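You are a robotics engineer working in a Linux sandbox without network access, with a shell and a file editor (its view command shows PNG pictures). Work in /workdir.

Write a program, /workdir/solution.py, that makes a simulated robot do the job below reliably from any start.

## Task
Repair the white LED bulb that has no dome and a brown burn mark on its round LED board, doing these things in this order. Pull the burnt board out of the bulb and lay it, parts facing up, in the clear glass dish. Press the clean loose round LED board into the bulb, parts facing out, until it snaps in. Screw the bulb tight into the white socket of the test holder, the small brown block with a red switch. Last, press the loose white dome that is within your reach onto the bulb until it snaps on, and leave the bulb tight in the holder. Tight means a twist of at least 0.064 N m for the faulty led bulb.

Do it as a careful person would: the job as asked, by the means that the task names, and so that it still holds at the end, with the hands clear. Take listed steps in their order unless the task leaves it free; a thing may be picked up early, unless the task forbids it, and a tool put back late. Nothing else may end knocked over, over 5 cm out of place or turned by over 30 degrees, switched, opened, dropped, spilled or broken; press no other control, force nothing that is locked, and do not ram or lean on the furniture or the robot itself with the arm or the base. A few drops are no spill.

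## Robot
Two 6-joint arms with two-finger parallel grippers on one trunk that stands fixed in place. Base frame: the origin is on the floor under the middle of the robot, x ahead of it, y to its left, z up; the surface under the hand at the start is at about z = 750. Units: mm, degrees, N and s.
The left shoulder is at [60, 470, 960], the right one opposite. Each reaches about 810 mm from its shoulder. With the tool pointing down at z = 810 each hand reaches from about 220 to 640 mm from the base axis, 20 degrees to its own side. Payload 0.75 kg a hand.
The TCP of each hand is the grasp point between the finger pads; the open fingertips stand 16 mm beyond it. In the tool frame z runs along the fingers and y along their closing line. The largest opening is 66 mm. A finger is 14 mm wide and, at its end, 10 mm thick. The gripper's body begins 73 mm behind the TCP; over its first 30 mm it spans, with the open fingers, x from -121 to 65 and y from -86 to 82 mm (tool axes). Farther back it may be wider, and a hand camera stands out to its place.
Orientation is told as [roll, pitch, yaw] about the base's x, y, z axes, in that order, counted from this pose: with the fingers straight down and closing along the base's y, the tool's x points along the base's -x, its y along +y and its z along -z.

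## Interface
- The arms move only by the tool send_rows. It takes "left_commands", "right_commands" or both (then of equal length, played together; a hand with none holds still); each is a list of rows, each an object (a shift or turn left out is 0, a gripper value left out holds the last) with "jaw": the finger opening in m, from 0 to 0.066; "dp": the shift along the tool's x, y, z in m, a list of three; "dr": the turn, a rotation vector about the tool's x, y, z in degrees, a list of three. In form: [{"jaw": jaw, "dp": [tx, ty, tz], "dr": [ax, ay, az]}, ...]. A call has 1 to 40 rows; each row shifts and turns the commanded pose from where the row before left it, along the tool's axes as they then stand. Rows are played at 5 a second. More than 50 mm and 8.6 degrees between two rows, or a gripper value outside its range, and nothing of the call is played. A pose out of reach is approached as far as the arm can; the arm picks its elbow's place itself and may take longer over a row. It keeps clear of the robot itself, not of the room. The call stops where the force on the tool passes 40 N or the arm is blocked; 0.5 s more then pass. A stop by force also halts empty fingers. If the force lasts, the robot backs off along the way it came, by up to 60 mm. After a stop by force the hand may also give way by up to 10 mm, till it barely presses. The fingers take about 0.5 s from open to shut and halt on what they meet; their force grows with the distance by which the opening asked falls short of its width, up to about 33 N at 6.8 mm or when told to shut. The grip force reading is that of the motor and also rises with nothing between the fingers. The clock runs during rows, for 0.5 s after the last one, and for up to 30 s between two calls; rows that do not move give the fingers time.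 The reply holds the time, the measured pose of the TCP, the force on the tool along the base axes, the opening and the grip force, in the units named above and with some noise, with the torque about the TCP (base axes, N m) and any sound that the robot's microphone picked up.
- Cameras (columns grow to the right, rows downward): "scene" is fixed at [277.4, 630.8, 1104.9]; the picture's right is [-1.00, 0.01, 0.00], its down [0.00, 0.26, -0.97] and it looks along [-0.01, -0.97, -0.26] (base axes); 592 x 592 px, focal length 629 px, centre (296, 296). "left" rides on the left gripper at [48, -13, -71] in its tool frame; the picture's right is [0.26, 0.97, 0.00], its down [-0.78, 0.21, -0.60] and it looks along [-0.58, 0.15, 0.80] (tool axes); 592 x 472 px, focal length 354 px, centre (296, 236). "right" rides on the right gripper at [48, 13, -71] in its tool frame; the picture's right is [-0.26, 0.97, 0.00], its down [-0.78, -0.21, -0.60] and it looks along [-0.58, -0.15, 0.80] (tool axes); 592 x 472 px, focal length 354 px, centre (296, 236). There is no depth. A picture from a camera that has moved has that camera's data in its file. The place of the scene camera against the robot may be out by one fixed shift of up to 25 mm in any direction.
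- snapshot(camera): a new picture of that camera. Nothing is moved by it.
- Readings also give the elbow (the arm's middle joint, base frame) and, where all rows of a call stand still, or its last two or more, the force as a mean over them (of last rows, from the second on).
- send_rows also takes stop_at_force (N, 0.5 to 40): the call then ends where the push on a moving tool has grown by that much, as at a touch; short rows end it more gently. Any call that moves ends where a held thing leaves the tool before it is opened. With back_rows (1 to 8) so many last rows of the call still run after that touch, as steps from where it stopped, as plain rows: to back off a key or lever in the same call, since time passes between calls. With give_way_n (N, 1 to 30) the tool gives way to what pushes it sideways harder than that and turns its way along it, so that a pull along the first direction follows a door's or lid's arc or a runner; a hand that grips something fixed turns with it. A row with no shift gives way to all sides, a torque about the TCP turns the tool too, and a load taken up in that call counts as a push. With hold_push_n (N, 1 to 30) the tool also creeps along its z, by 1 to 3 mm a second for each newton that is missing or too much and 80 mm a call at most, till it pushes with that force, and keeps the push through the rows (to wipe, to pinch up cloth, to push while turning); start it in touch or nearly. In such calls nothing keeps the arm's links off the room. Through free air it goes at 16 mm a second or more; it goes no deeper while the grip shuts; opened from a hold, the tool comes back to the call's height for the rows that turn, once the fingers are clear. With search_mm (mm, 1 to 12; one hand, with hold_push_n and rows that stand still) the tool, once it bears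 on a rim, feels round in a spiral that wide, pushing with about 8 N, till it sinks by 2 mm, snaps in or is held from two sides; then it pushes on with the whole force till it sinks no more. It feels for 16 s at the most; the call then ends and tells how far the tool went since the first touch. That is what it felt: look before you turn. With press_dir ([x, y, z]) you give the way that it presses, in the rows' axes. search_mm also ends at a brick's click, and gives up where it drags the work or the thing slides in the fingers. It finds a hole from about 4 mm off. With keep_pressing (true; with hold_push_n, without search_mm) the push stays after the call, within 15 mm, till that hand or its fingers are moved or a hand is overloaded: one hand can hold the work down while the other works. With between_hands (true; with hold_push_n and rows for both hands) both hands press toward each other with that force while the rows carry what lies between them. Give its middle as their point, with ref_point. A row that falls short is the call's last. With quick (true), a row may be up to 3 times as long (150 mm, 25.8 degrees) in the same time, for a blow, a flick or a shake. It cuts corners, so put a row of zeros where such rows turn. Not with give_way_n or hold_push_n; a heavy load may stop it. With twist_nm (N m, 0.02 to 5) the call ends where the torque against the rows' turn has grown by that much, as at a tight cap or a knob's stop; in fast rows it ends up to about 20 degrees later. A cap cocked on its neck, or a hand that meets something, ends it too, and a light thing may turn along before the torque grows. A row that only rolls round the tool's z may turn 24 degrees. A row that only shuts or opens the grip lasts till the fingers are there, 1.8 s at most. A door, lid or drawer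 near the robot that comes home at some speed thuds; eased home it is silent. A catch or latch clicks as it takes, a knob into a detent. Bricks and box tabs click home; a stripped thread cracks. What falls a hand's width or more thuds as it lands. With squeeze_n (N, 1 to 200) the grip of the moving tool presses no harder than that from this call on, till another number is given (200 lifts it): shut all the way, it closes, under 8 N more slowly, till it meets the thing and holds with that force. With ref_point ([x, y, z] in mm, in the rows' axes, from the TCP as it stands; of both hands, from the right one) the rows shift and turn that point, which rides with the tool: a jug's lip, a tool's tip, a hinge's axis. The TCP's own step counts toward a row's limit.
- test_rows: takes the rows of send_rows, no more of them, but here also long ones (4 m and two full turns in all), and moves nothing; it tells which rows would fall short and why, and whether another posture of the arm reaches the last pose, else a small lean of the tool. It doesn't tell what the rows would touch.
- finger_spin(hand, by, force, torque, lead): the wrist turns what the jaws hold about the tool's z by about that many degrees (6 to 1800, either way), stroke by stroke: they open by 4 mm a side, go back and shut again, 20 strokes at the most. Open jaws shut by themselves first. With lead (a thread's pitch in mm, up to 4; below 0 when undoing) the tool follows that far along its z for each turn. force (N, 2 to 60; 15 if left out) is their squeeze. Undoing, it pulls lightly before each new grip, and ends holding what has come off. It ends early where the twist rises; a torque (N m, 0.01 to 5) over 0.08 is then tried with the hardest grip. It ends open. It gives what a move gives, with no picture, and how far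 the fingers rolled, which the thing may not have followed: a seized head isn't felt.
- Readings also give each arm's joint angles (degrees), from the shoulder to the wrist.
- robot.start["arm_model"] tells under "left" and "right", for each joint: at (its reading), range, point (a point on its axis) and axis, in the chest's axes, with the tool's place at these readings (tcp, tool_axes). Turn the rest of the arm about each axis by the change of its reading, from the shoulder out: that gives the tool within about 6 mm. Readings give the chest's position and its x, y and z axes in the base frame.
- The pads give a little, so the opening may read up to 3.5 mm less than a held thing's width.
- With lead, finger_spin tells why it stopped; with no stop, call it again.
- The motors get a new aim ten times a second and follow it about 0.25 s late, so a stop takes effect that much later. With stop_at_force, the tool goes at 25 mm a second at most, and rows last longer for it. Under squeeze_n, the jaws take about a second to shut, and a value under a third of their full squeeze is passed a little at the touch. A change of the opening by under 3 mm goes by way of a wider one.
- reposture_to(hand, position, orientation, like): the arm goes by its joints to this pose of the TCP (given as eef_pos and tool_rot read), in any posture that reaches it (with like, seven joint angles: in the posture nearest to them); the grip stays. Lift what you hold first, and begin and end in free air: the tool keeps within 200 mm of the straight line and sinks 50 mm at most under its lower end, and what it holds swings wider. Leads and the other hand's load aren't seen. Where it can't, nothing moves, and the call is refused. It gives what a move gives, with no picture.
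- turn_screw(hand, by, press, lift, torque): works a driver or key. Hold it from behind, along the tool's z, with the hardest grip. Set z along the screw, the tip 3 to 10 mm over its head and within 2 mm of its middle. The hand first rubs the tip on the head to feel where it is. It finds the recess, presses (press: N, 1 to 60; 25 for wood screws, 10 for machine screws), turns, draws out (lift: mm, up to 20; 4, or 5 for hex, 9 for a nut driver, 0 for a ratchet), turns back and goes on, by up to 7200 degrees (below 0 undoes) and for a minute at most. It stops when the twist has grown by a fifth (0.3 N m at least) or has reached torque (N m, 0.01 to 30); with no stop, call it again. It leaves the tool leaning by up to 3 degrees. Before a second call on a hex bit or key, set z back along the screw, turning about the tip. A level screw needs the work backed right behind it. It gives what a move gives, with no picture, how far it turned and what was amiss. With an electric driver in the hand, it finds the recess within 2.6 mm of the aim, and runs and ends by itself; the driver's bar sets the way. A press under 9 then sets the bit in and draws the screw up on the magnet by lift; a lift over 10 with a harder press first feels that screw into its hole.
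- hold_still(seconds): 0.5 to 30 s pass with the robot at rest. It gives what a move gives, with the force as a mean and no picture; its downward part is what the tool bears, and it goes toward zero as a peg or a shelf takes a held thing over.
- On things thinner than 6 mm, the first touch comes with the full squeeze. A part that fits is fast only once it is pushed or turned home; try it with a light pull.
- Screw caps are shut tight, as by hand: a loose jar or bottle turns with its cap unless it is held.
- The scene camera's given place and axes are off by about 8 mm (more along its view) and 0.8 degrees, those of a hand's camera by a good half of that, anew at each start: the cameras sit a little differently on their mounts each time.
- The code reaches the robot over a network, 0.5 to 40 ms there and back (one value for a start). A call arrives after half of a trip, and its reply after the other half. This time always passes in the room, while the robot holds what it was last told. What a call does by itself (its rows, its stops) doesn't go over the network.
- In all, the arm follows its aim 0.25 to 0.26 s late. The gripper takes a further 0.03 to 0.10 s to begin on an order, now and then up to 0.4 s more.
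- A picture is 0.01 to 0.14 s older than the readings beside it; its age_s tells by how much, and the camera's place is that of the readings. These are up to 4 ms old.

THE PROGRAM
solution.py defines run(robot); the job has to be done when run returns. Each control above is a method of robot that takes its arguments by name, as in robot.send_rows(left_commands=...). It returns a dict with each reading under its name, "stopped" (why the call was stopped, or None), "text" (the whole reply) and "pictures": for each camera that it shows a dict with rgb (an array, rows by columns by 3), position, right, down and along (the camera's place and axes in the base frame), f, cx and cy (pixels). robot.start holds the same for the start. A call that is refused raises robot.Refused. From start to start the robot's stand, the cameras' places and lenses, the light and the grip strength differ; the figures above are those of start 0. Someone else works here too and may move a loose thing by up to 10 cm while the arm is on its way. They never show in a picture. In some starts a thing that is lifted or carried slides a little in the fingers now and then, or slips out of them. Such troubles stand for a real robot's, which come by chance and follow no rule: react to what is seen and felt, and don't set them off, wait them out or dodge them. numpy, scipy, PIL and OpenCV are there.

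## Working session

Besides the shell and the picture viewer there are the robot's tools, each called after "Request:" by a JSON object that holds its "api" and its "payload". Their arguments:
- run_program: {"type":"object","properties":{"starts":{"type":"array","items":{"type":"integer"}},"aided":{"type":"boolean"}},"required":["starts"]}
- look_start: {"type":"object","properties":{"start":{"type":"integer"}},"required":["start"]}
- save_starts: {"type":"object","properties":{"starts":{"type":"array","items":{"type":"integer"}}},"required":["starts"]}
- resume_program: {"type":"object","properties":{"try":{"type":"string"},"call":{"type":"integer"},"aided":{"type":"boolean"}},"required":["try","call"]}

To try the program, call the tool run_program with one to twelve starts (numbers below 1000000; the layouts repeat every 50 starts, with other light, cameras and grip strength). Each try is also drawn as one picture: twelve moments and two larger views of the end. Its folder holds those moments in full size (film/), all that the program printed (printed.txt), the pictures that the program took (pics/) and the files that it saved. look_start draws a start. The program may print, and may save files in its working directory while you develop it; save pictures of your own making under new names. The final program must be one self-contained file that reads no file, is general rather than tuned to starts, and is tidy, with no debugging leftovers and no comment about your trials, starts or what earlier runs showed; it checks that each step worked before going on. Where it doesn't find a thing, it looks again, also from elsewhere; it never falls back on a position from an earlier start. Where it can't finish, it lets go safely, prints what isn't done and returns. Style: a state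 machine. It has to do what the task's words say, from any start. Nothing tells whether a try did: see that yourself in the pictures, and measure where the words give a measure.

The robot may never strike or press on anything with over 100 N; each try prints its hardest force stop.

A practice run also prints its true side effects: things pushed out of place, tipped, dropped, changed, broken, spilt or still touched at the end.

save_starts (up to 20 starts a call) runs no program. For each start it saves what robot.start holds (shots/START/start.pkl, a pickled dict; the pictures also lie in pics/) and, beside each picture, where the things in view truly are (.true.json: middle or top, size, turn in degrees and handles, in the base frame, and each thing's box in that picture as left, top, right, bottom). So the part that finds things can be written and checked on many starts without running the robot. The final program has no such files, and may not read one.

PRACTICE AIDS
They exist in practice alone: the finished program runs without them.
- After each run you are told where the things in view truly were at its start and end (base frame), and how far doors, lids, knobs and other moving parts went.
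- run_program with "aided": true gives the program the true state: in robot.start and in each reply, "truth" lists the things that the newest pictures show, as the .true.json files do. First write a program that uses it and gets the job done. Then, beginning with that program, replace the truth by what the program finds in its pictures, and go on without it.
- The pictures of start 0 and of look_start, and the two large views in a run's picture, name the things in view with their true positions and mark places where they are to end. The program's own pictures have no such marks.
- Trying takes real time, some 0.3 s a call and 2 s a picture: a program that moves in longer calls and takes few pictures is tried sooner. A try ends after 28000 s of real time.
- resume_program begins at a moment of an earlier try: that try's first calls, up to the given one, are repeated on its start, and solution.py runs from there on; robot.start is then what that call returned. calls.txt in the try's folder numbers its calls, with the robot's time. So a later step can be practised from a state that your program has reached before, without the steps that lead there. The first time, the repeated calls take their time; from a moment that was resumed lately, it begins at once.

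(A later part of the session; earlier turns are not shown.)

```bash
cd /workdir; cat src/c_calibration.py src/e_space.py
```

```text
# ---------------------------------------------------------------------------
# Self-calibration: joint offsets and camera mounts from overlapping pictures
# ---------------------------------------------------------------------------
BENCH_GUESS = 750.0
PARAMETER_SPREAD = np.r_[rad([1.0, 1.0, 1.0, 4.0, 4.0, 4.0]), [3.5] * 3, rad([0.4] * 3)]
READING_SPREAD = np.r_[[0.3] * 3, rad([0.05] * 3)]
FINGER_HULL = np.array([[x * w, y, z] for x in (-1, 1) for w, z, ys in
                        ((5, 16, (0, 3)), (31, -48, (4, 26)), (31, -58, (4, 26))) for y in ys], float)


def finger_mask(view, grow):
    """Pixels that the hand's fingers and their load may cover, widened by `grow` pixels."""
    mask = np.zeros(view.rgb.shape[:2], np.uint8)
    inside = View(view.rgb, view.f, view.centre, view.arm.mount)
    hulls = [(FINGER_HULL + EY * view.width / 2) * [1, side, 1] for side in (-1, 1)]
    for hull in hulls + ([] if view.cover is None else [view.cover]):
        cv2.fillConvexPoly(mask, cv2.convexHull(inside.project(hull).round().astype(np.int32)), 1)
    return cv2.dilate(mask, cv2.getStructuringElement(cv2.MORPH_ELLIPSE, (2 * grow + 1,) * 2)) > 0


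def find_features(view):
    grey = cv2.cvtColor(view.rgb, cv2.COLOR_RGB2GRAY).astype(np.float32)
    stretched = (255 * np.clip(np.log((grey + 8) / 20) / np.log(263 / 20), 0, 1)).astype(np.uint8)
    sift = cv2.SIFT_create(1500, contrastThreshold=0.012, enable_precise_upscale=True)
    keys, descriptors = sift.detectAndCompute(stretched, (~finger_mask(view, 16)).astype(np.uint8))
    if descriptors is None:
        return np.zeros((0, 3)), np.zeros((0, 128), np.float32)
    spots = np.array([(*key.pt, key.size) for key in keys])
    return spots, np.sqrt(descriptors / descriptors.sum(1, keepdims=True))


def match_pair(view_a, features_a, view_b, features_b):
    """Index pairs of features that look alike and agree with one camera motion."""
    (spots_a, look_a), (spots_b, look_b) = features_a, features_b
    if min(len(spots_a), len(spots_b)) < 15:
        return []
    distance = np.sqrt(np.maximum(2 - 2 * look_a @ look_b.T, 0))
    rows, best = np.arange(len(distance)), distance.argmin(1)
    two = np.partition(distance, 1, axis=1)
    a = rows[(two[:, 0] < 0.8 * two[:, 1]) & (distance.argmin(0)[best] == rows)]
    b = best[a]
    across = np.cross(view_a.rays(spots_a[a, :2]), view_b.rays(spots_b[b, :2]))
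    apart = np.abs(unit(across) @ (view_a.camera.p - view_b.camera.p))
    keep = (apart < 70) & (norm(spots_a[a, :2] - spots_b[b, :2], axis=1) > 2)
    a, b = a[keep], b[keep]
    if len(a) < 14:
        return []
    flat_a, flat_b = ((s[:, :2] + 0.5 - v.centre) / v.f for s, v in ((spots_a[a], view_a), (spots_b[b], view_b)))
    _, agree = cv2.findEssentialMat(flat_a, flat_b, np.eye(3), cv2.USAC_FAST, 0.999, 1.0 / view_a.f, 300)
    if agree is None or agree.sum() < 12:
        return []
    return list(zip(a[agree.ravel() > 0], b[agree.ravel() > 0]))


def find_tracks(views):
    """Sightings as rows of (view, point, column, row, size)."""
    features = [find_features(view) for view in views]
    parent = {}

    def root(node):
        while parent.setdefault(node, node) != node:
            parent[node] = node = parent[parent[node]]
        return node

    for i, view in enumerate(views):
        for j in range(i):
            for a, b in match_pair(view, features[i], views[j], features[j]):
                parent[root((i, a))] = root((j, b))
    groups = {}
    for node in list(parent):
        groups.setdefault(root(node), []).append(node)
    tracks = [g for g in groups.values() if len({i for i, _ in g}) == len(g)]
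    return np.array([(i, n, *features[i][0][k]) for n, g in enumerate(tracks) for i, k in g]).reshape(-1, 5)


def sum_by(index, values, count):
    total = np.zeros((count,) + values.shape[1:])
    np.add.at(total, index, values)
    return total


class Calibration:
    """Bundle adjustment of the cameras' poses, tied to the arms' models and to a level bench."""

    def __init__(self, arms, views):
        self.arms, self.views = arms, views
        self.given_mounts = [arm.mount for arm in arms]
        self.parameters = np.zeros((len(arms), 12))
        self.bench = BENCH_GUESS
        seen = find_tracks(views)
        if len(seen) < 200:
            raise Trouble("the pictures have too little in common to calibrate the arms")
        self.view_of, self.point_of = seen[:, 0].astype(int), seen[:, 1].astype(int)
        self.pixels, self.trust = seen[:, 2:4], 1 / (0.3 ** 2 * (1 + (seen[:, 4] / 6) ** 2))
        self.points = self.triangulate()
        self.errors = None
        for step in range(36):
            self.improve(max(0.6, 30 * 0.8 ** step), max(1.0, 30 * 0.85 ** step))

    def triangulate(self):
        rays = np.zeros((len(self.pixels), 3))
        for i, view in enumerate(self.views):
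            rays[self.view_of == i] = view.rays(self.pixels[self.view_of == i])
        origins = np.array([view.camera.p for view in self.views])[self.view_of]
        weights = np.eye(3) - rays[:, :, None] * rays[:, None] + 0.003 * np.outer(UP, UP)
        anchors = origins + rays * (self.bench - origins[:, 2:]) / np.minimum(rays[:, 2:], -0.2)
        count = self.point_of.max() + 1
        return np.linalg.solve(sum_by(self.point_of, weights, count),
                               sum_by(self.point_of, weights @ anchors[..., None], count))[..., 0]

    def model_terms(self, normal, gradient):
        """Add the ties between each camera pose and its arm's model, and the models' priors."""
        first = 6 * len(self.views)
        for i, view in enumerate(self.views):
            arm = view.arm
            q = view.joints + arm.offsets
            tool = arm.chain.forward(q)
            expected = tool @ arm.mount
            miss = np.r_[view.camera.p - expected.p, turn_vector(view.camera.R @ expected.R.T)] / READING_SPREAD
            slope = np.zeros((6, len(gradient)))
            slope[:, 6 * i:6 * i + 6] = np.eye(6)
            column = first + 12 * self.arms.index(arm)
            slope[:, column:column + 6] = -arm.chain.jacobian(q, expected.p)
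            slope[:, column + 6:column + 12] = -np.kron(np.eye(2), tool.R)
            slope /= READING_SPREAD[:, None]
            normal += slope.T @ slope
            gradient += slope.T @ miss
        priors = np.r_[np.tile(PARAMETER_SPREAD, len(self.arms)), 5.0] ** -2
        normal[first:, first:] += np.diag(priors)
        gradient[first:] += priors * np.r_[self.parameters.ravel(), self.bench - BENCH_GUESS]

    def improve(self, pixel_scale, level_scale):
        """One robust Gauss-Newton step, with the points eliminated."""
        views, points = len(self.views), len(self.points)
        axes = np.array([view.camera.R for view in self.views])[self.view_of]
        f = np.array([view.f for view in self.views])[self.view_of, None]
        centres = np.array([view.centre for view in self.views])[self.view_of] - 0.5
        offset = self.points[self.point_of] - np.array([view.camera.p for view in self.views])[self.view_of]
        local = np.einsum("nji,nj->ni", axes, offset)
        depth = np.maximum(local[:, 2:], 20.0)
        miss = centres + f * local[:, :2] / depth - self.pixels
        self.errors = norm(miss, axis=1)
        weight = (self.trust * (local[:, 2] > 20) / (1 + (self.errors / pixel_scale) ** 2))[:, None, None]
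        lens = np.concatenate([np.broadcast_to(np.eye(2), (len(f), 2, 2)), -(local[:, :2] / depth)[..., None]], 2)
        by_point = (f / depth)[..., None] * lens @ axes.transpose(0, 2, 1)
        by_view = np.concatenate([-by_point, by_point @ skew(offset)], 2)
        point_t, view_t = weight * by_point.transpose(0, 2, 1), weight * by_view.transpose(0, 2, 1)

        size = 6 * views + self.parameters.size + 1
        normal, gradient = np.zeros((size, size)), np.zeros(size)
        for i, block in enumerate(sum_by(self.view_of, view_t @ by_view, views)):
            normal[6 * i:6 * i + 6, 6 * i:6 * i + 6] = block
        gradient[:6 * views] = sum_by(self.view_of, view_t @ miss[..., None], views).ravel()
        point_normal = sum_by(self.point_of, point_t @ by_point, points) + 1e-4 * np.eye(3)
        point_gradient = sum_by(self.point_of, point_t @ miss[..., None], points)[..., 0]
        link = np.zeros((size, points, 3))
        link[:6 * views].reshape(views, 6, points, 3)[self.view_of, :, self.point_of] = view_t @ by_point

        height = self.points[:, 2] - self.bench
        level = 0.1 / (1 + (height / (2 * level_scale)) ** 2) ** 2 / level_scale ** 2
        point_normal[:, 2, 2] += level
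        point_gradient[:, 2] += level * height
        link[-1, :, 2] = -level
        normal[-1, -1] += level.sum()
        gradient[-1] -= level @ height
        self.model_terms(normal, gradient)

        spread = np.linalg.inv(point_normal)
        reduced = np.einsum("anj,njk->ank", link, spread, optimize=True).reshape(size, -1)
        link = link.reshape(size, -1)
        change = -np.linalg.solve(normal - reduced @ link.T, gradient - reduced @ point_gradient.ravel())
        pull = point_gradient + (change @ link).reshape(points, 3)
        self.points -= np.clip(np.einsum("nij,nj->ni", spread, pull), -100, 100)
        for view, step in zip(self.views, change[:6 * views].reshape(views, 6)):
            view.camera = Pose(view.camera.p + step[:3], turn(step[3:]) @ view.camera.R)
        self.parameters += change[6 * views:-1].reshape(-1, 12)
        self.bench += change[-1]
        for arm, given, values in zip(self.arms, self.given_mounts, self.parameters):
            arm.offsets = values[:6].copy()
            arm.mount = Pose(given.p + values[6:9], turn(values[9:]) @ given.R)


# ---------------------------------------------------------------------------
# What is where, and how the hands keep clear of it
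# ---------------------------------------------------------------------------
BODY_BALLS = np.array([[0, y, -90, 24] for y in (-66, -33, 0, 33, 66)]
                      + [[x, y, z, 27] for x, z in ((-98, -108), (-70, -118)) for y in (-10, 10)]
                      + [[-13, 0, -118, 33], [0, 0, -160, 36], [0, 0, -200, 42]], float)
FINGER_BALLS = np.array([[3, 3, 10, 6], [3, 4, 0, 9], [2, 6, -14, 13], [0, 9, -30, 18],
                         [-13, 13, -54, 19], [12, 13, -54, 19]], float)
CAMERA_BALL = np.array([5, 0, -13, 16.0])
STAND_FRONT, STAND_TOP = 190.0, 840.0
CLUTTER_FROM, CLUTTER_HEIGHT, SHELVES_FROM = -45.0, 32.0, 100.0  # counted from the socket
ROOMY, TRAVEL_GAP = 22.0, 14.0
LIFTS = [(0, 0), (-5, 0), (-10, 0), (-16, 0), (-14, 10), (-24, 0), (-28, 20)]  # of shoulder and elbow, degrees


def placed(balls, pose):
    return np.c_[pose.place(balls[:, :3]), balls[:, 3]]


def gap_between(balls, others):
    return (norm(balls[:, None, :3] - others[:, :3], axis=2) - balls[:, 3:] - others[:, 3]).min()


def gap_to_block(balls, outside, top):
    """Clearance to a block that the balls' middles lie `outside` of, sideways."""
    above = balls[:, 2] - top
    apart = np.hypot(np.maximum(outside, 0), np.maximum(above, 0)) + np.minimum(np.maximum(outside, above), 0)
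    return (apart - balls[:, 3]).min()


def strain(q):
    """How ill a posture suits fine work, on the scale of mm of clearance."""
    angles, spare = deg(q), deg(np.minimum(q - JOINT_LOW, JOINT_HIGH - q))
    return 0.7 * max(0, 40 - angles[2]) + 0.7 * max(0, 20 - abs(angles[4])) + np.maximum(10 - spare, 0).sum()


class Space:
    def __init__(self, arms):
        self.arms = arms
        self.bench = BENCH_GUESS
        self.places = {}  # part -> where it was last seen
        self.loads = {}   # arm -> (part, its pose in the tool's frame)

    def holds(self, arm, part):
        return self.loads.get(arm, (None,))[0] is part

    def hand(self, arm, pose, width):
        """Balls round the hand's body, and round its fingers and load."""
        body = np.vstack([BODY_BALLS, CAMERA_BALL + np.r_[arm.mount.p, 0]])
        front = [(FINGER_BALLS + [0, width / 2, 0, 0]) * [1, side, 1, 1] for side in (-1, 1)]
        if arm in self.loads:
            part, in_hand = self.loads[arm]
            front.append(placed(part.balls, in_hand))
        return placed(body, pose), placed(np.vstack(front), pose)

    def clearance(self, arm, pose, width, touching=(), other_at=None):
        """The least gap round a hand; its fingers and load may meet the parts that it is `touching`."""
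        body, front = self.hand(arm, pose, width)
        whole = np.vstack([body, front])
        other = next(each for each in self.arms if each is not arm)
        other_body, other_front = self.hand(other, other_at or other.pose, other.width)
        shared = any(self.holds(other, part) for part in touching)
        gaps = [(body[:, 2] - body[:, 3]).min() - self.bench + 8,
                gap_to_block(whole, whole[:, 0] - STAND_FRONT, STAND_TOP),
                gap_between(whole, other_body), gap_between(body if shared else whole, other_front)]
        if not touching:
            gaps.append((front[:, 2] - front[:, 3]).min() - self.bench)
        if SOCKET in self.places:
            before_socket = self.places[SOCKET].p[0] - whole[:, 0]
            over_clutter = whole if SOCKET not in touching else body
            gaps += [gap_to_block(whole, before_socket + SHELVES_FROM, np.inf),
                     gap_to_block(over_clutter, before_socket[:len(over_clutter)] + CLUTTER_FROM,
                                  self.bench + CLUTTER_HEIGHT)]
        gaps += [gap_between(body if part in touching else whole, placed(part.balls, place))
                 for part, place in self.places.items()]
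        return min(gaps)

    def choose(self, arm, options, width, touching=(), other_at=None):
        """The best of several (cost, poses): all in reach, with room round them and an easy posture."""
        best, best_merit = None, -np.inf
        for cost, poses in sorted(options, key=lambda option: option[0]):
            postures = [arm.solve(pose) for pose in poses]
            if any(q is None for q in postures):
                continue
            cost += max(strain(q) for q in postures)
            if ROOMY - cost > best_merit:
                gap = min(self.clearance(arm, pose, width, touching, other_at) for pose in poses)
                merit = min(gap, ROOMY) - max(0, 10 - gap) - cost
                if gap > 0 and merit > best_merit:
                    best, best_merit = poses, merit
        if best is None:
            raise Trouble(f"the {arm.hand} hand has no free way to its goal")
        return best

    def lack(self, arm, path):
        """How much room a path of joint angles lacks; near its ends it needs no more than they have."""
        poses = [arm.chain.forward(q) for q in [arm.joints] + path]
        gaps = np.array([self.clearance(arm, pose, arm.width) for pose in poses])
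        along = np.cumsum([0] + [sum(a.gap(b)) for a, b in zip(poses, poses[1:])])
        wanted = np.minimum(gaps[0] + 0.15 * along, gaps[-1] + 0.15 * (along[-1] - along)) - 2
        return (np.minimum(wanted, TRAVEL_GAP) - gaps).max()

    def travel(self, arm, goal):
        """Take a hand through free air to a pose by its joints, raising the arm on the way as far as needed."""
        start, end = arm.joints, arm.solve(goal)
        if end is None:
            raise Trouble(f"the {arm.hand} hand cannot reach its goal")
        best, best_lack = None, TRAVEL_GAP - 4
        for lifts in sorted(product(LIFTS, repeat=2), key=lambda pair: np.abs(pair).sum()):
            stops = [q + rad([0, *lift, 0, 0, 0]) for q, lift in zip((start, end), lifts) if any(lift)] + [end]
            if all(within_limits(q - arm.offsets) for q in stops):
                legs = zip([start] + stops, stops)
                lack = self.lack(arm, [q for a, b in legs for q in np.linspace(a, b, 3 + int(norm(b - a) * 8))[1:]])
                if lack < best_lack:
                    best, best_lack = stops, lack
                if lack <= 0:
                    break
        if best is None:
            raise Trouble(f"the {arm.hand} hand has no free way to its goal")
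        for q in best:
            arm.swing(q)

    def carry(self, arm, goal):
        """Take a load to a pose in straight lines, no higher than needed."""
        start = arm.pose
        for rise in (0, 15, 30, 50, 80):
            level = max(start.p[2], goal.p[2]) + rise
            path = arm.straight_path([pose.shifted(UP * (level - pose.p[2])) for pose in (start, goal)] + [goal], 18)
            smooth = np.abs(np.diff([arm.joints] + path, axis=0)).max() < rad(20)
            if smooth and all(within_limits(q - arm.offsets) for q in path) and self.lack(arm, path) <= 0:
                return arm.follow(path)
        self.travel(arm, goal)
```

```bash
cd /workdir; cat src/d_vision.py
```

```text
# ---------------------------------------------------------------------------
# The parts. A board's frame lies on its upper face with the notch toward -x;
# the bulb's and the socket's lie in their rims, the dome's in its opening.
# ---------------------------------------------------------------------------
BOARD_RADIUS, BOARD_THICKNESS = 26.4, 2.0
NOTCH_END, NOTCH_HALF_WIDTH = -19.3, 2.8
CAPACITOR, CAPACITOR_RADIUS, CAPACITOR_HEIGHT = np.array([-12.0, -2.6, 0.0]), 4.0, 11.3
INDUCTOR, BURN_SPOT = np.array([-8.9, -12.3, 0.0]), np.array([-7.0, 17.0, 0.0])
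BULB_RADIUS, BULB_MOUTH, BULB_HEIGHT, BOARD_DEPTH = 29.0, 27.5, 73.0, 1.2
SOCKET_RADIUS, SOCKET_BORE, SOCKET_HEIGHT = 19.5, 14.0, 50.0
DISH_RADIUS, DISH_HEIGHT = 45.0, 24.0
DOME_RADIUS, DOME_HEIGHT = 29.7, 37.0
DOME_PROFILE = [(0, 28.2), (2.5, 29.3), (7, 29.7), (12, 29.0), (16, 27.9), (20, 26.1), (24, 23.9),
                (28, 21.3), (31, 17.8), (34, 13.0), (36.5, 7.0)]


def level_edges(points, darkward):
    """An outline is rows of: a point, the way to its dark side, the way along the edge."""
    return np.hstack([points, darkward, np.cross(UP, darkward)])


def ring(radius, z=0.0, count=90, dark_outside=True):
    return level_edges(radius * circle(count) + z * UP, circle(count) * (1 if dark_outside else -1))


def board_edges(z=0.0):
    rim = ring(BOARD_RADIUS, z)
    rim = rim[(rim[:, 0] > 0) | (np.abs(rim[:, 1]) > NOTCH_HALF_WIDTH + 1)]
    sides = [[x, side * NOTCH_HALF_WIDTH, z, 0, -side, 0]
             for side in (-1, 1) for x in np.linspace(NOTCH_END - 1, 1.5 - BOARD_RADIUS, 6)]
    notch = np.array(sides + [[NOTCH_END, y, z, -1, 0, 0] for y in (-1.5, 0, 1.5)])
    return np.vstack([rim, level_edges(notch[:, :3], notch[:, 3:])])


def dome_edges(view, pose):
    """The dome's silhouette as one camera sees it."""
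    shell = np.vstack([radius * circle(120) + z * UP for z, radius in DOME_PROFILE])
    eye = pose.inverse().place(view.camera.p)
    ahead = unit(UP * DOME_HEIGHT / 3 - eye)
    side = unit(np.cross(ahead, EX if abs(ahead[0]) < 0.8 else EY))
    outward = circle(90)[:, :2] @ [side, np.cross(ahead, side)]
    flat = (shell - eye) / ((shell - eye) @ ahead)[:, None]
    return np.hstack([shell[(flat @ outward.T).argmax(0)], outward, np.cross(ahead, outward)])


@dataclass(frozen=True, eq=False)
class Part:
    name: str
    level: float        # height of its frame when it stands on the bench
    rings: list         # (radius, z) of its round edges; the radius is negative where the inside is dark
    edges: object       # its outline, or a function of the view that gives it
    balls: np.ndarray   # (x, y, z, radius) of balls that enclose it
    face: float = None  # z of its LED board, if it shows one
    burnt: bool = None


def ball_ring(count, radius, z, size):
    return np.c_[radius * circle(count) + z * UP, np.full(count, size)]


RIM_EDGES = np.vstack([ring(BULB_RADIUS), ring(BULB_MOUTH, dark_outside=False)])
BULB_BALLS = np.array([[0, 0, -59, 14], [0, 0, -38, 20], [0, 0, -12, 31.5]])
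BOARD_BALLS = np.vstack([ball_ring(6, 18, 0, 10), [0, 0, 0, 13]])
BULB = Part("bulb", BULB_HEIGHT, [(BULB_RADIUS, 0)], np.vstack([RIM_EDGES, board_edges(-BOARD_DEPTH)]),
            BULB_BALLS, -BOARD_DEPTH)
BURNT_BOARD, CLEAN_BOARD = (Part(name, BOARD_THICKNESS, [(BOARD_RADIUS, 0)], board_edges(), BOARD_BALLS, 0.0, burnt)
                            for name, burnt in (("burnt board", True), ("clean board", False)))
DISH = Part("glass dish", 0.0, [], None, ball_ring(12, 36, 14, 12))
DOME = Part("dome", 0.0, [(30.5, 8)], dome_edges, np.vstack([ball_ring(6, 19, 10, 12), [0, 0, 15, 23]]))
SOCKET = Part("socket", SOCKET_HEIGHT, [(-SOCKET_BORE, 0), (SOCKET_RADIUS, 0), (28, -19)],
              np.vstack([ring(SOCKET_BORE, dark_outside=False), ring(SOCKET_RADIUS, count=45)]),
              np.array([[0, 0, -20, 29]]))


# ---------------------------------------------------------------------------
# Fitting outlines to pictures
# ---------------------------------------------------------------------------
EDGE_NOISE, BLOOM = 1.5, 0.5  # pixels; bright things look a little larger than they are


def lightness(view):
    """The picture on a scale with even noise; not a number where the hand hides it."""
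    if view.light is None:
        light = cv2.GaussianBlur(np.sqrt(view.rgb.astype(np.float32).mean(2) + 4), (0, 0), 0.6)
        view.light = np.where(finger_mask(view, 4), np.nan, light)
    return view.light


def sample(image, pixels):
    return ndimage.map_coordinates(image, [pixels[..., 1], pixels[..., 0]], order=1, cval=np.nan)


def find_edges(view, edges, pose, reach):
    """Near each outline point, the step from light to dark: (pixel, normal, strength)."""
    pixels = view.project(pose.place(edges[:, :3]))
    across = view.project(pose.place(edges[:, :3] + 0.1 * edges[:, 3:6])) - pixels
    along = view.project(pose.place(edges[:, :3] + 0.1 * edges[:, 6:])) - pixels
    normals = unit(along[:, ::-1] * [1, -1])
    normals *= np.sign((normals * across).sum(1))[:, None]
    span = max(1.5, reach * view.f / norm(pose.p - view.camera.p))
    steps = np.arange(-span - 1, span + 1.01, 0.5)
    profiles = sample(lightness(view), pixels[:, None] + steps[:, None] * normals[:, None])
    drop = profiles[:, :-2] - profiles[:, 2:]
    whole = np.isfinite(drop).all(1)
    drop = np.nan_to_num(drop)
    best = np.clip((drop * (1 - 0.4 * (steps[1:-1] / span) ** 2)).argmax(1), 1, drop.shape[1] - 2)
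    before, peak, after = (drop[np.arange(len(drop)), best + k] for k in (-1, 0, 1))
    fine = np.clip((after - before) / np.maximum(2 * (2 * peak - before - after), 1e-6), -1, 1)
    found = pixels + (steps[best + 1] + 0.5 * fine)[:, None] * normals
    return found, normals, np.where(whole, np.clip(peak - 0.3, 0, 1), np.nan)


def fit_outline(views, edges, guess, spread, reaches=(3.0, 2.0, 1.0, 0.7)):
    """The pose that lays an outline on the pictures' edges, and the share of it that they bear out.

    `spread` tells how far the guess may be out: x, y, z in mm, then turns about them in degrees.
    """
    spread = np.r_[spread[:3], rad(spread[3:]), [BLOOM] * len(views)]
    change = np.zeros(len(spread))

    def moved(values):
        return Pose(guess.p + values[:3], turn(values[3:6]) @ guess.R)

    for reach in reaches:
        seen = []
        for view in views:
            rows = edges(view, moved(change)) if callable(edges) else edges
            found, normals, strength = find_edges(view, rows, moved(change), reach)
            use = np.isfinite(strength)
            seen.append((view, rows[use, :3], found[use], normals[use], strength[use]))
        strength = np.concatenate([entry[4] for entry in seen])
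        if len(strength) < 15:
            return guess, 0.0

        def misses(values):
            pose = moved(values)
            return np.concatenate([((view.project(pose.place(points)) - found) * normals).sum(1) + bloom
                                   for (view, points, found, normals, _), bloom in zip(seen, values[6:])])

        for _ in range(5):
            miss = misses(change)
            slope = np.stack([misses(change + 1e-4 * e) - miss for e in np.eye(len(change))], 1) / 1e-4
            weight = strength / (1 + (miss / (0.7 * reach)) ** 2) ** 2 / EDGE_NOISE ** 2
            normal = slope.T @ (weight[:, None] * slope) + np.diag(spread ** -2)
            change -= np.linalg.solve(normal, slope.T @ (weight * miss) + change / spread ** 2)
    return moved(change), float(np.mean((strength > 0.2) & (np.abs(misses(change)) < 1.2)))


# ---------------------------------------------------------------------------
# Finding the parts
# ---------------------------------------------------------------------------
CELL = 2.0
SEARCH_CORNER, SEARCH_CELLS = np.array([150.0, -450.0, 0.0]), (290, 440)
DARK_SPOTS = np.array([CAPACITOR + 2 * UP, CAPACITOR + 5 * UP, INDUCTOR + 2 * UP,
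                       [-4, 8.5, 1], [-2.3, -7.5, 1], [-22.5, 0, 0], BURN_SPOT])
PLAIN_SPOTS = np.vstack([radius * circle(24) for radius in (14, 18, 22)])
BENCH_LIGHTNESS = 13.0  # at the most
STANDING = np.array([3, 3, 0.5, 0.01, 0.01, 2])
PLAIN_FIT = 0.7


def top_view(view, z):
    """The picture's lightness laid out over the search area, on the level plane at height z."""
    lens = np.array([[view.f, 0, view.centre[0] - 0.5], [0, view.f, view.centre[1] - 0.5], [0, 0, 1]])
    plane = lens @ view.camera.R.T @ np.c_[CELL * EX, CELL * EY, SEARCH_CORNER + z * UP - view.camera.p]
    top = cv2.warpPerspective(cv2.GaussianBlur(lightness(view), (0, 0), 0.8), plane, SEARCH_CELLS,
                              flags=cv2.INTER_LINEAR | cv2.WARP_INVERSE_MAP, borderValue=np.nan)
    rows, columns = np.ogrid[:top.shape[0], :top.shape[1]]
    top[plane[2, 0] * columns + plane[2, 1] * rows + plane[2, 2] < 20] = np.nan
    return top


def peaks(score, z, count):
    """The best places in a map of the search area, as (place, score)."""
    rows, columns = np.mgrid[:score.shape[0], :score.shape[1]]
    for _ in range(count):
        row, column = np.unravel_index(score.argmax(), score.shape)
        near = np.hypot(rows - row, columns - column) < 7
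        peak = near * np.maximum(score - 0.85 * score.max(), 0) + 1e-12 * near
        middle = np.array([np.average(columns, weights=peak), np.average(rows, weights=peak), 0])
        yield SEARCH_CORNER + CELL * middle + z * UP, score.max()
        score[near] = -1


def ring_evidence(view, radius, z):
    """Over the search area: how well a level ring's edge shows at each place, and how much of it is in view."""
    slopes = np.array(np.gradient(top_view(view, z)))
    steepness = np.hypot(*slopes)
    slopes /= steepness + 0.1
    reach = int(abs(radius) / CELL) + 3
    offsets = CELL * np.mgrid[-reach:reach + 1, -reach:reach + 1]
    distance = np.maximum(np.hypot(*offsets), 1)
    band = np.exp(-0.5 * ((distance - abs(radius)) / 1.3) ** 2)

    def gather(image, weights):
        return cv2.matchTemplate(np.pad(np.nan_to_num(image).astype(np.float32), reach),
                                 (weights * band / band.sum()).astype(np.float32), cv2.TM_CCORR)

    inward = -np.sign(radius) * sum(gather(slope, offset / distance) for slope, offset in zip(slopes, offsets))
    return inward, gather(np.isfinite(steepness), 1.0)


def candidates(part, views, z, count=4):
    """The likeliest places of a part whose frame lies at height z, as (place, score)."""
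    total, weight = 0.0, 0.2
    for view in views:
        shown, seen = np.mean([ring_evidence(view, radius, z + height) for radius, height in part.rings], 0)
        total, weight = total + shown * seen ** 2, weight + seen ** 3
    return peaks(total / weight, z, count)


def dish_evidence(view, z):
    """The clear dish shows as an even disc that is, all round, a little lighter than the dark bench."""
    top = cv2.GaussianBlur(top_view(view, z + DISH_HEIGHT), (3, 3), 0.9)
    votes, seen = 0.0, 3.0
    for way in circle(32)[:, 1::-1]:
        wall, inner, outer, bench = (ndimage.shift(top, np.round(-way * (DISH_RADIUS + out) / CELL), order=0, cval=np.nan)
                                     for out in (-11, -5, 5, 11))
        step = inner / outer - 1
        uneven = (np.abs(wall / inner - 1) > 0.15) | (np.abs(bench / outer - 1) > 0.4 * step)
        votes += np.where((step > 0.07) & (step < 0.6) & (outer < BENCH_LIGHTNESS) & ~uneven, 1, -2) * np.isfinite(step)
        seen += np.isfinite(step)
    return votes / seen


def find_dish(views, z, near=None):
    """The dish's pose; less of it needs to show where it is expected."""
    score = np.max([dish_evidence(view, z) for view in views], 0)
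    if near is not None:
        column, row = (near - SEARCH_CORNER)[:2] / CELL
        rows, columns = np.ogrid[:score.shape[0], :score.shape[1]]
        score += 0.23 * (np.hypot(rows - row, columns - column) < 6)
    place, best = next(peaks(score, z, 1))
    return Pose(place) if best > 0.78 else None


def nearest_views(views, place, count=3):
    """The closest of the pictures that show most of what lies around a place."""
    def shows(view):
        ahead = (place - view.camera.p) @ view.camera.R[:, 2] > 40
        return ahead and np.isfinite(sample(lightness(view), view.project(place + 25 * circle(16)))).mean() > 0.65

    return sorted(filter(shows, views), key=lambda view: norm(view.camera.p - place))[:count]


def board_turn(view, face):
    """By how many degrees a board's dark parts are turned from a pose, and how plainly they show."""
    light = lightness(view) ** 2
    plain = sample(light, view.project(face.place(PLAIN_SPOTS)))
    if np.isfinite(plain).mean() < 0.3:
        return 0.0, 0.0
    turns = np.arange(-180, 180, 3)
    spots = sample(light, view.project([face.spun(angle).place(DARK_SPOTS) for angle in turns]))
    dark = np.nan_to_num(1 - np.minimum(spots / np.nanpercentile(plain, 70), 1), nan=0.15).mean(1)
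    best = turns[ndimage.gaussian_filter1d(dark, 1.5, mode="wrap").argmax()]
    return best, dark.max() - dark[np.abs(wrap(rad(turns - best))) > rad(25)].max()


def is_burnt(view, face):
    red, _, blue = view.rgb.astype(np.float32).transpose(2, 0, 1)
    warmth = (red - blue) / (red + blue + 10)
    around, plain = (sample(warmth, view.project(face.place(spots)))
                     for spots in (BURN_SPOT + 3.5 * circle(16), PLAIN_SPOTS))
    return np.nanmean(np.r_[around, 0]) - np.nanmedian(plain) > 0.035


def recognise(part, views, guess, spread=STANDING):
    """The exact pose of a part that lies near a guess, or None if the pictures show something else."""
    views = nearest_views(views, guess.p)
    if not views:
        return None
    pose, support = fit_outline(views, part.edges, guess, spread)
    if part.face is not None:
        face = pose @ Pose(part.face * UP)
        angle, plainness = max((board_turn(view, face) for view in views), key=lambda found: found[1])
        if plainness < 0.1:
            return None
        pose, support = fit_outline(views, part.edges, pose.spun(angle), spread, (2.0, 1.0, 0.7))
        if part.burnt not in (None, any(is_burnt(view, pose) for view in views)):
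            return None
    return pose if support > 0.6 else None


def detect(part, views, z, spread=STANDING):
    """The pose of an upright part whose frame lies at height z, or None."""
    if part is DISH:
        return find_dish(views, z)
    for place, score in candidates(part, views, z):
        pose = recognise(part, views, Pose(place), spread) if score > 0.2 else None
        if pose:
            return pose
    return None


def best_fit(view, edges, guesses, spread, best=(None, 0.0)):
    """The best fit from several guesses, the likelier ones first."""
    for guess in guesses:
        if best[1] > PLAIN_FIT:
            break
        found = fit_outline([view], edges, guess, spread)
        if best[0] is None or found[1] > best[1] + 0.1:
            best = found
    return best


def track(part, view, expected):
    """The pose of a held part, which may have slid or swung between the fingers, and its support."""
    tool = view.camera @ view.arm.mount.inverse()
    in_tips = Pose(-FINGERTIP) @ tool.inverse() @ expected
    slid = (tool @ Pose(FINGERTIP + [x, 0, z], turn(EY * rad(swing))) @ in_tips
            for swing, x, z in product((0, -8, 8, -16, 16), (0, -4, 4), (0, -4, 4, 8)))
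    steady = fit_outline([view], part.edges, expected, np.array([1.5, 1.5, 1.5, 0.7, 0.7, 2]), (2.0, 1.0, 0.7))
    return best_fit(view, part.edges, slid, np.array([2, 2, 2, 4, 4, 4]), steady)


def bulb_near(view, place):
    """The pose of a nearly upright bulb within some 10 mm of a place, or None."""
    spread = np.array([3, 3, 3, 0.5, 0.5, 2])
    guesses = (Pose(place + [x, y, z]) for z, x, y in product((0, -5, -10), (0, -4, 4), (0, -4, 4)))
    return recognise(BULB, [view], best_fit(view, BULB.edges, guesses, spread)[0], spread)
```

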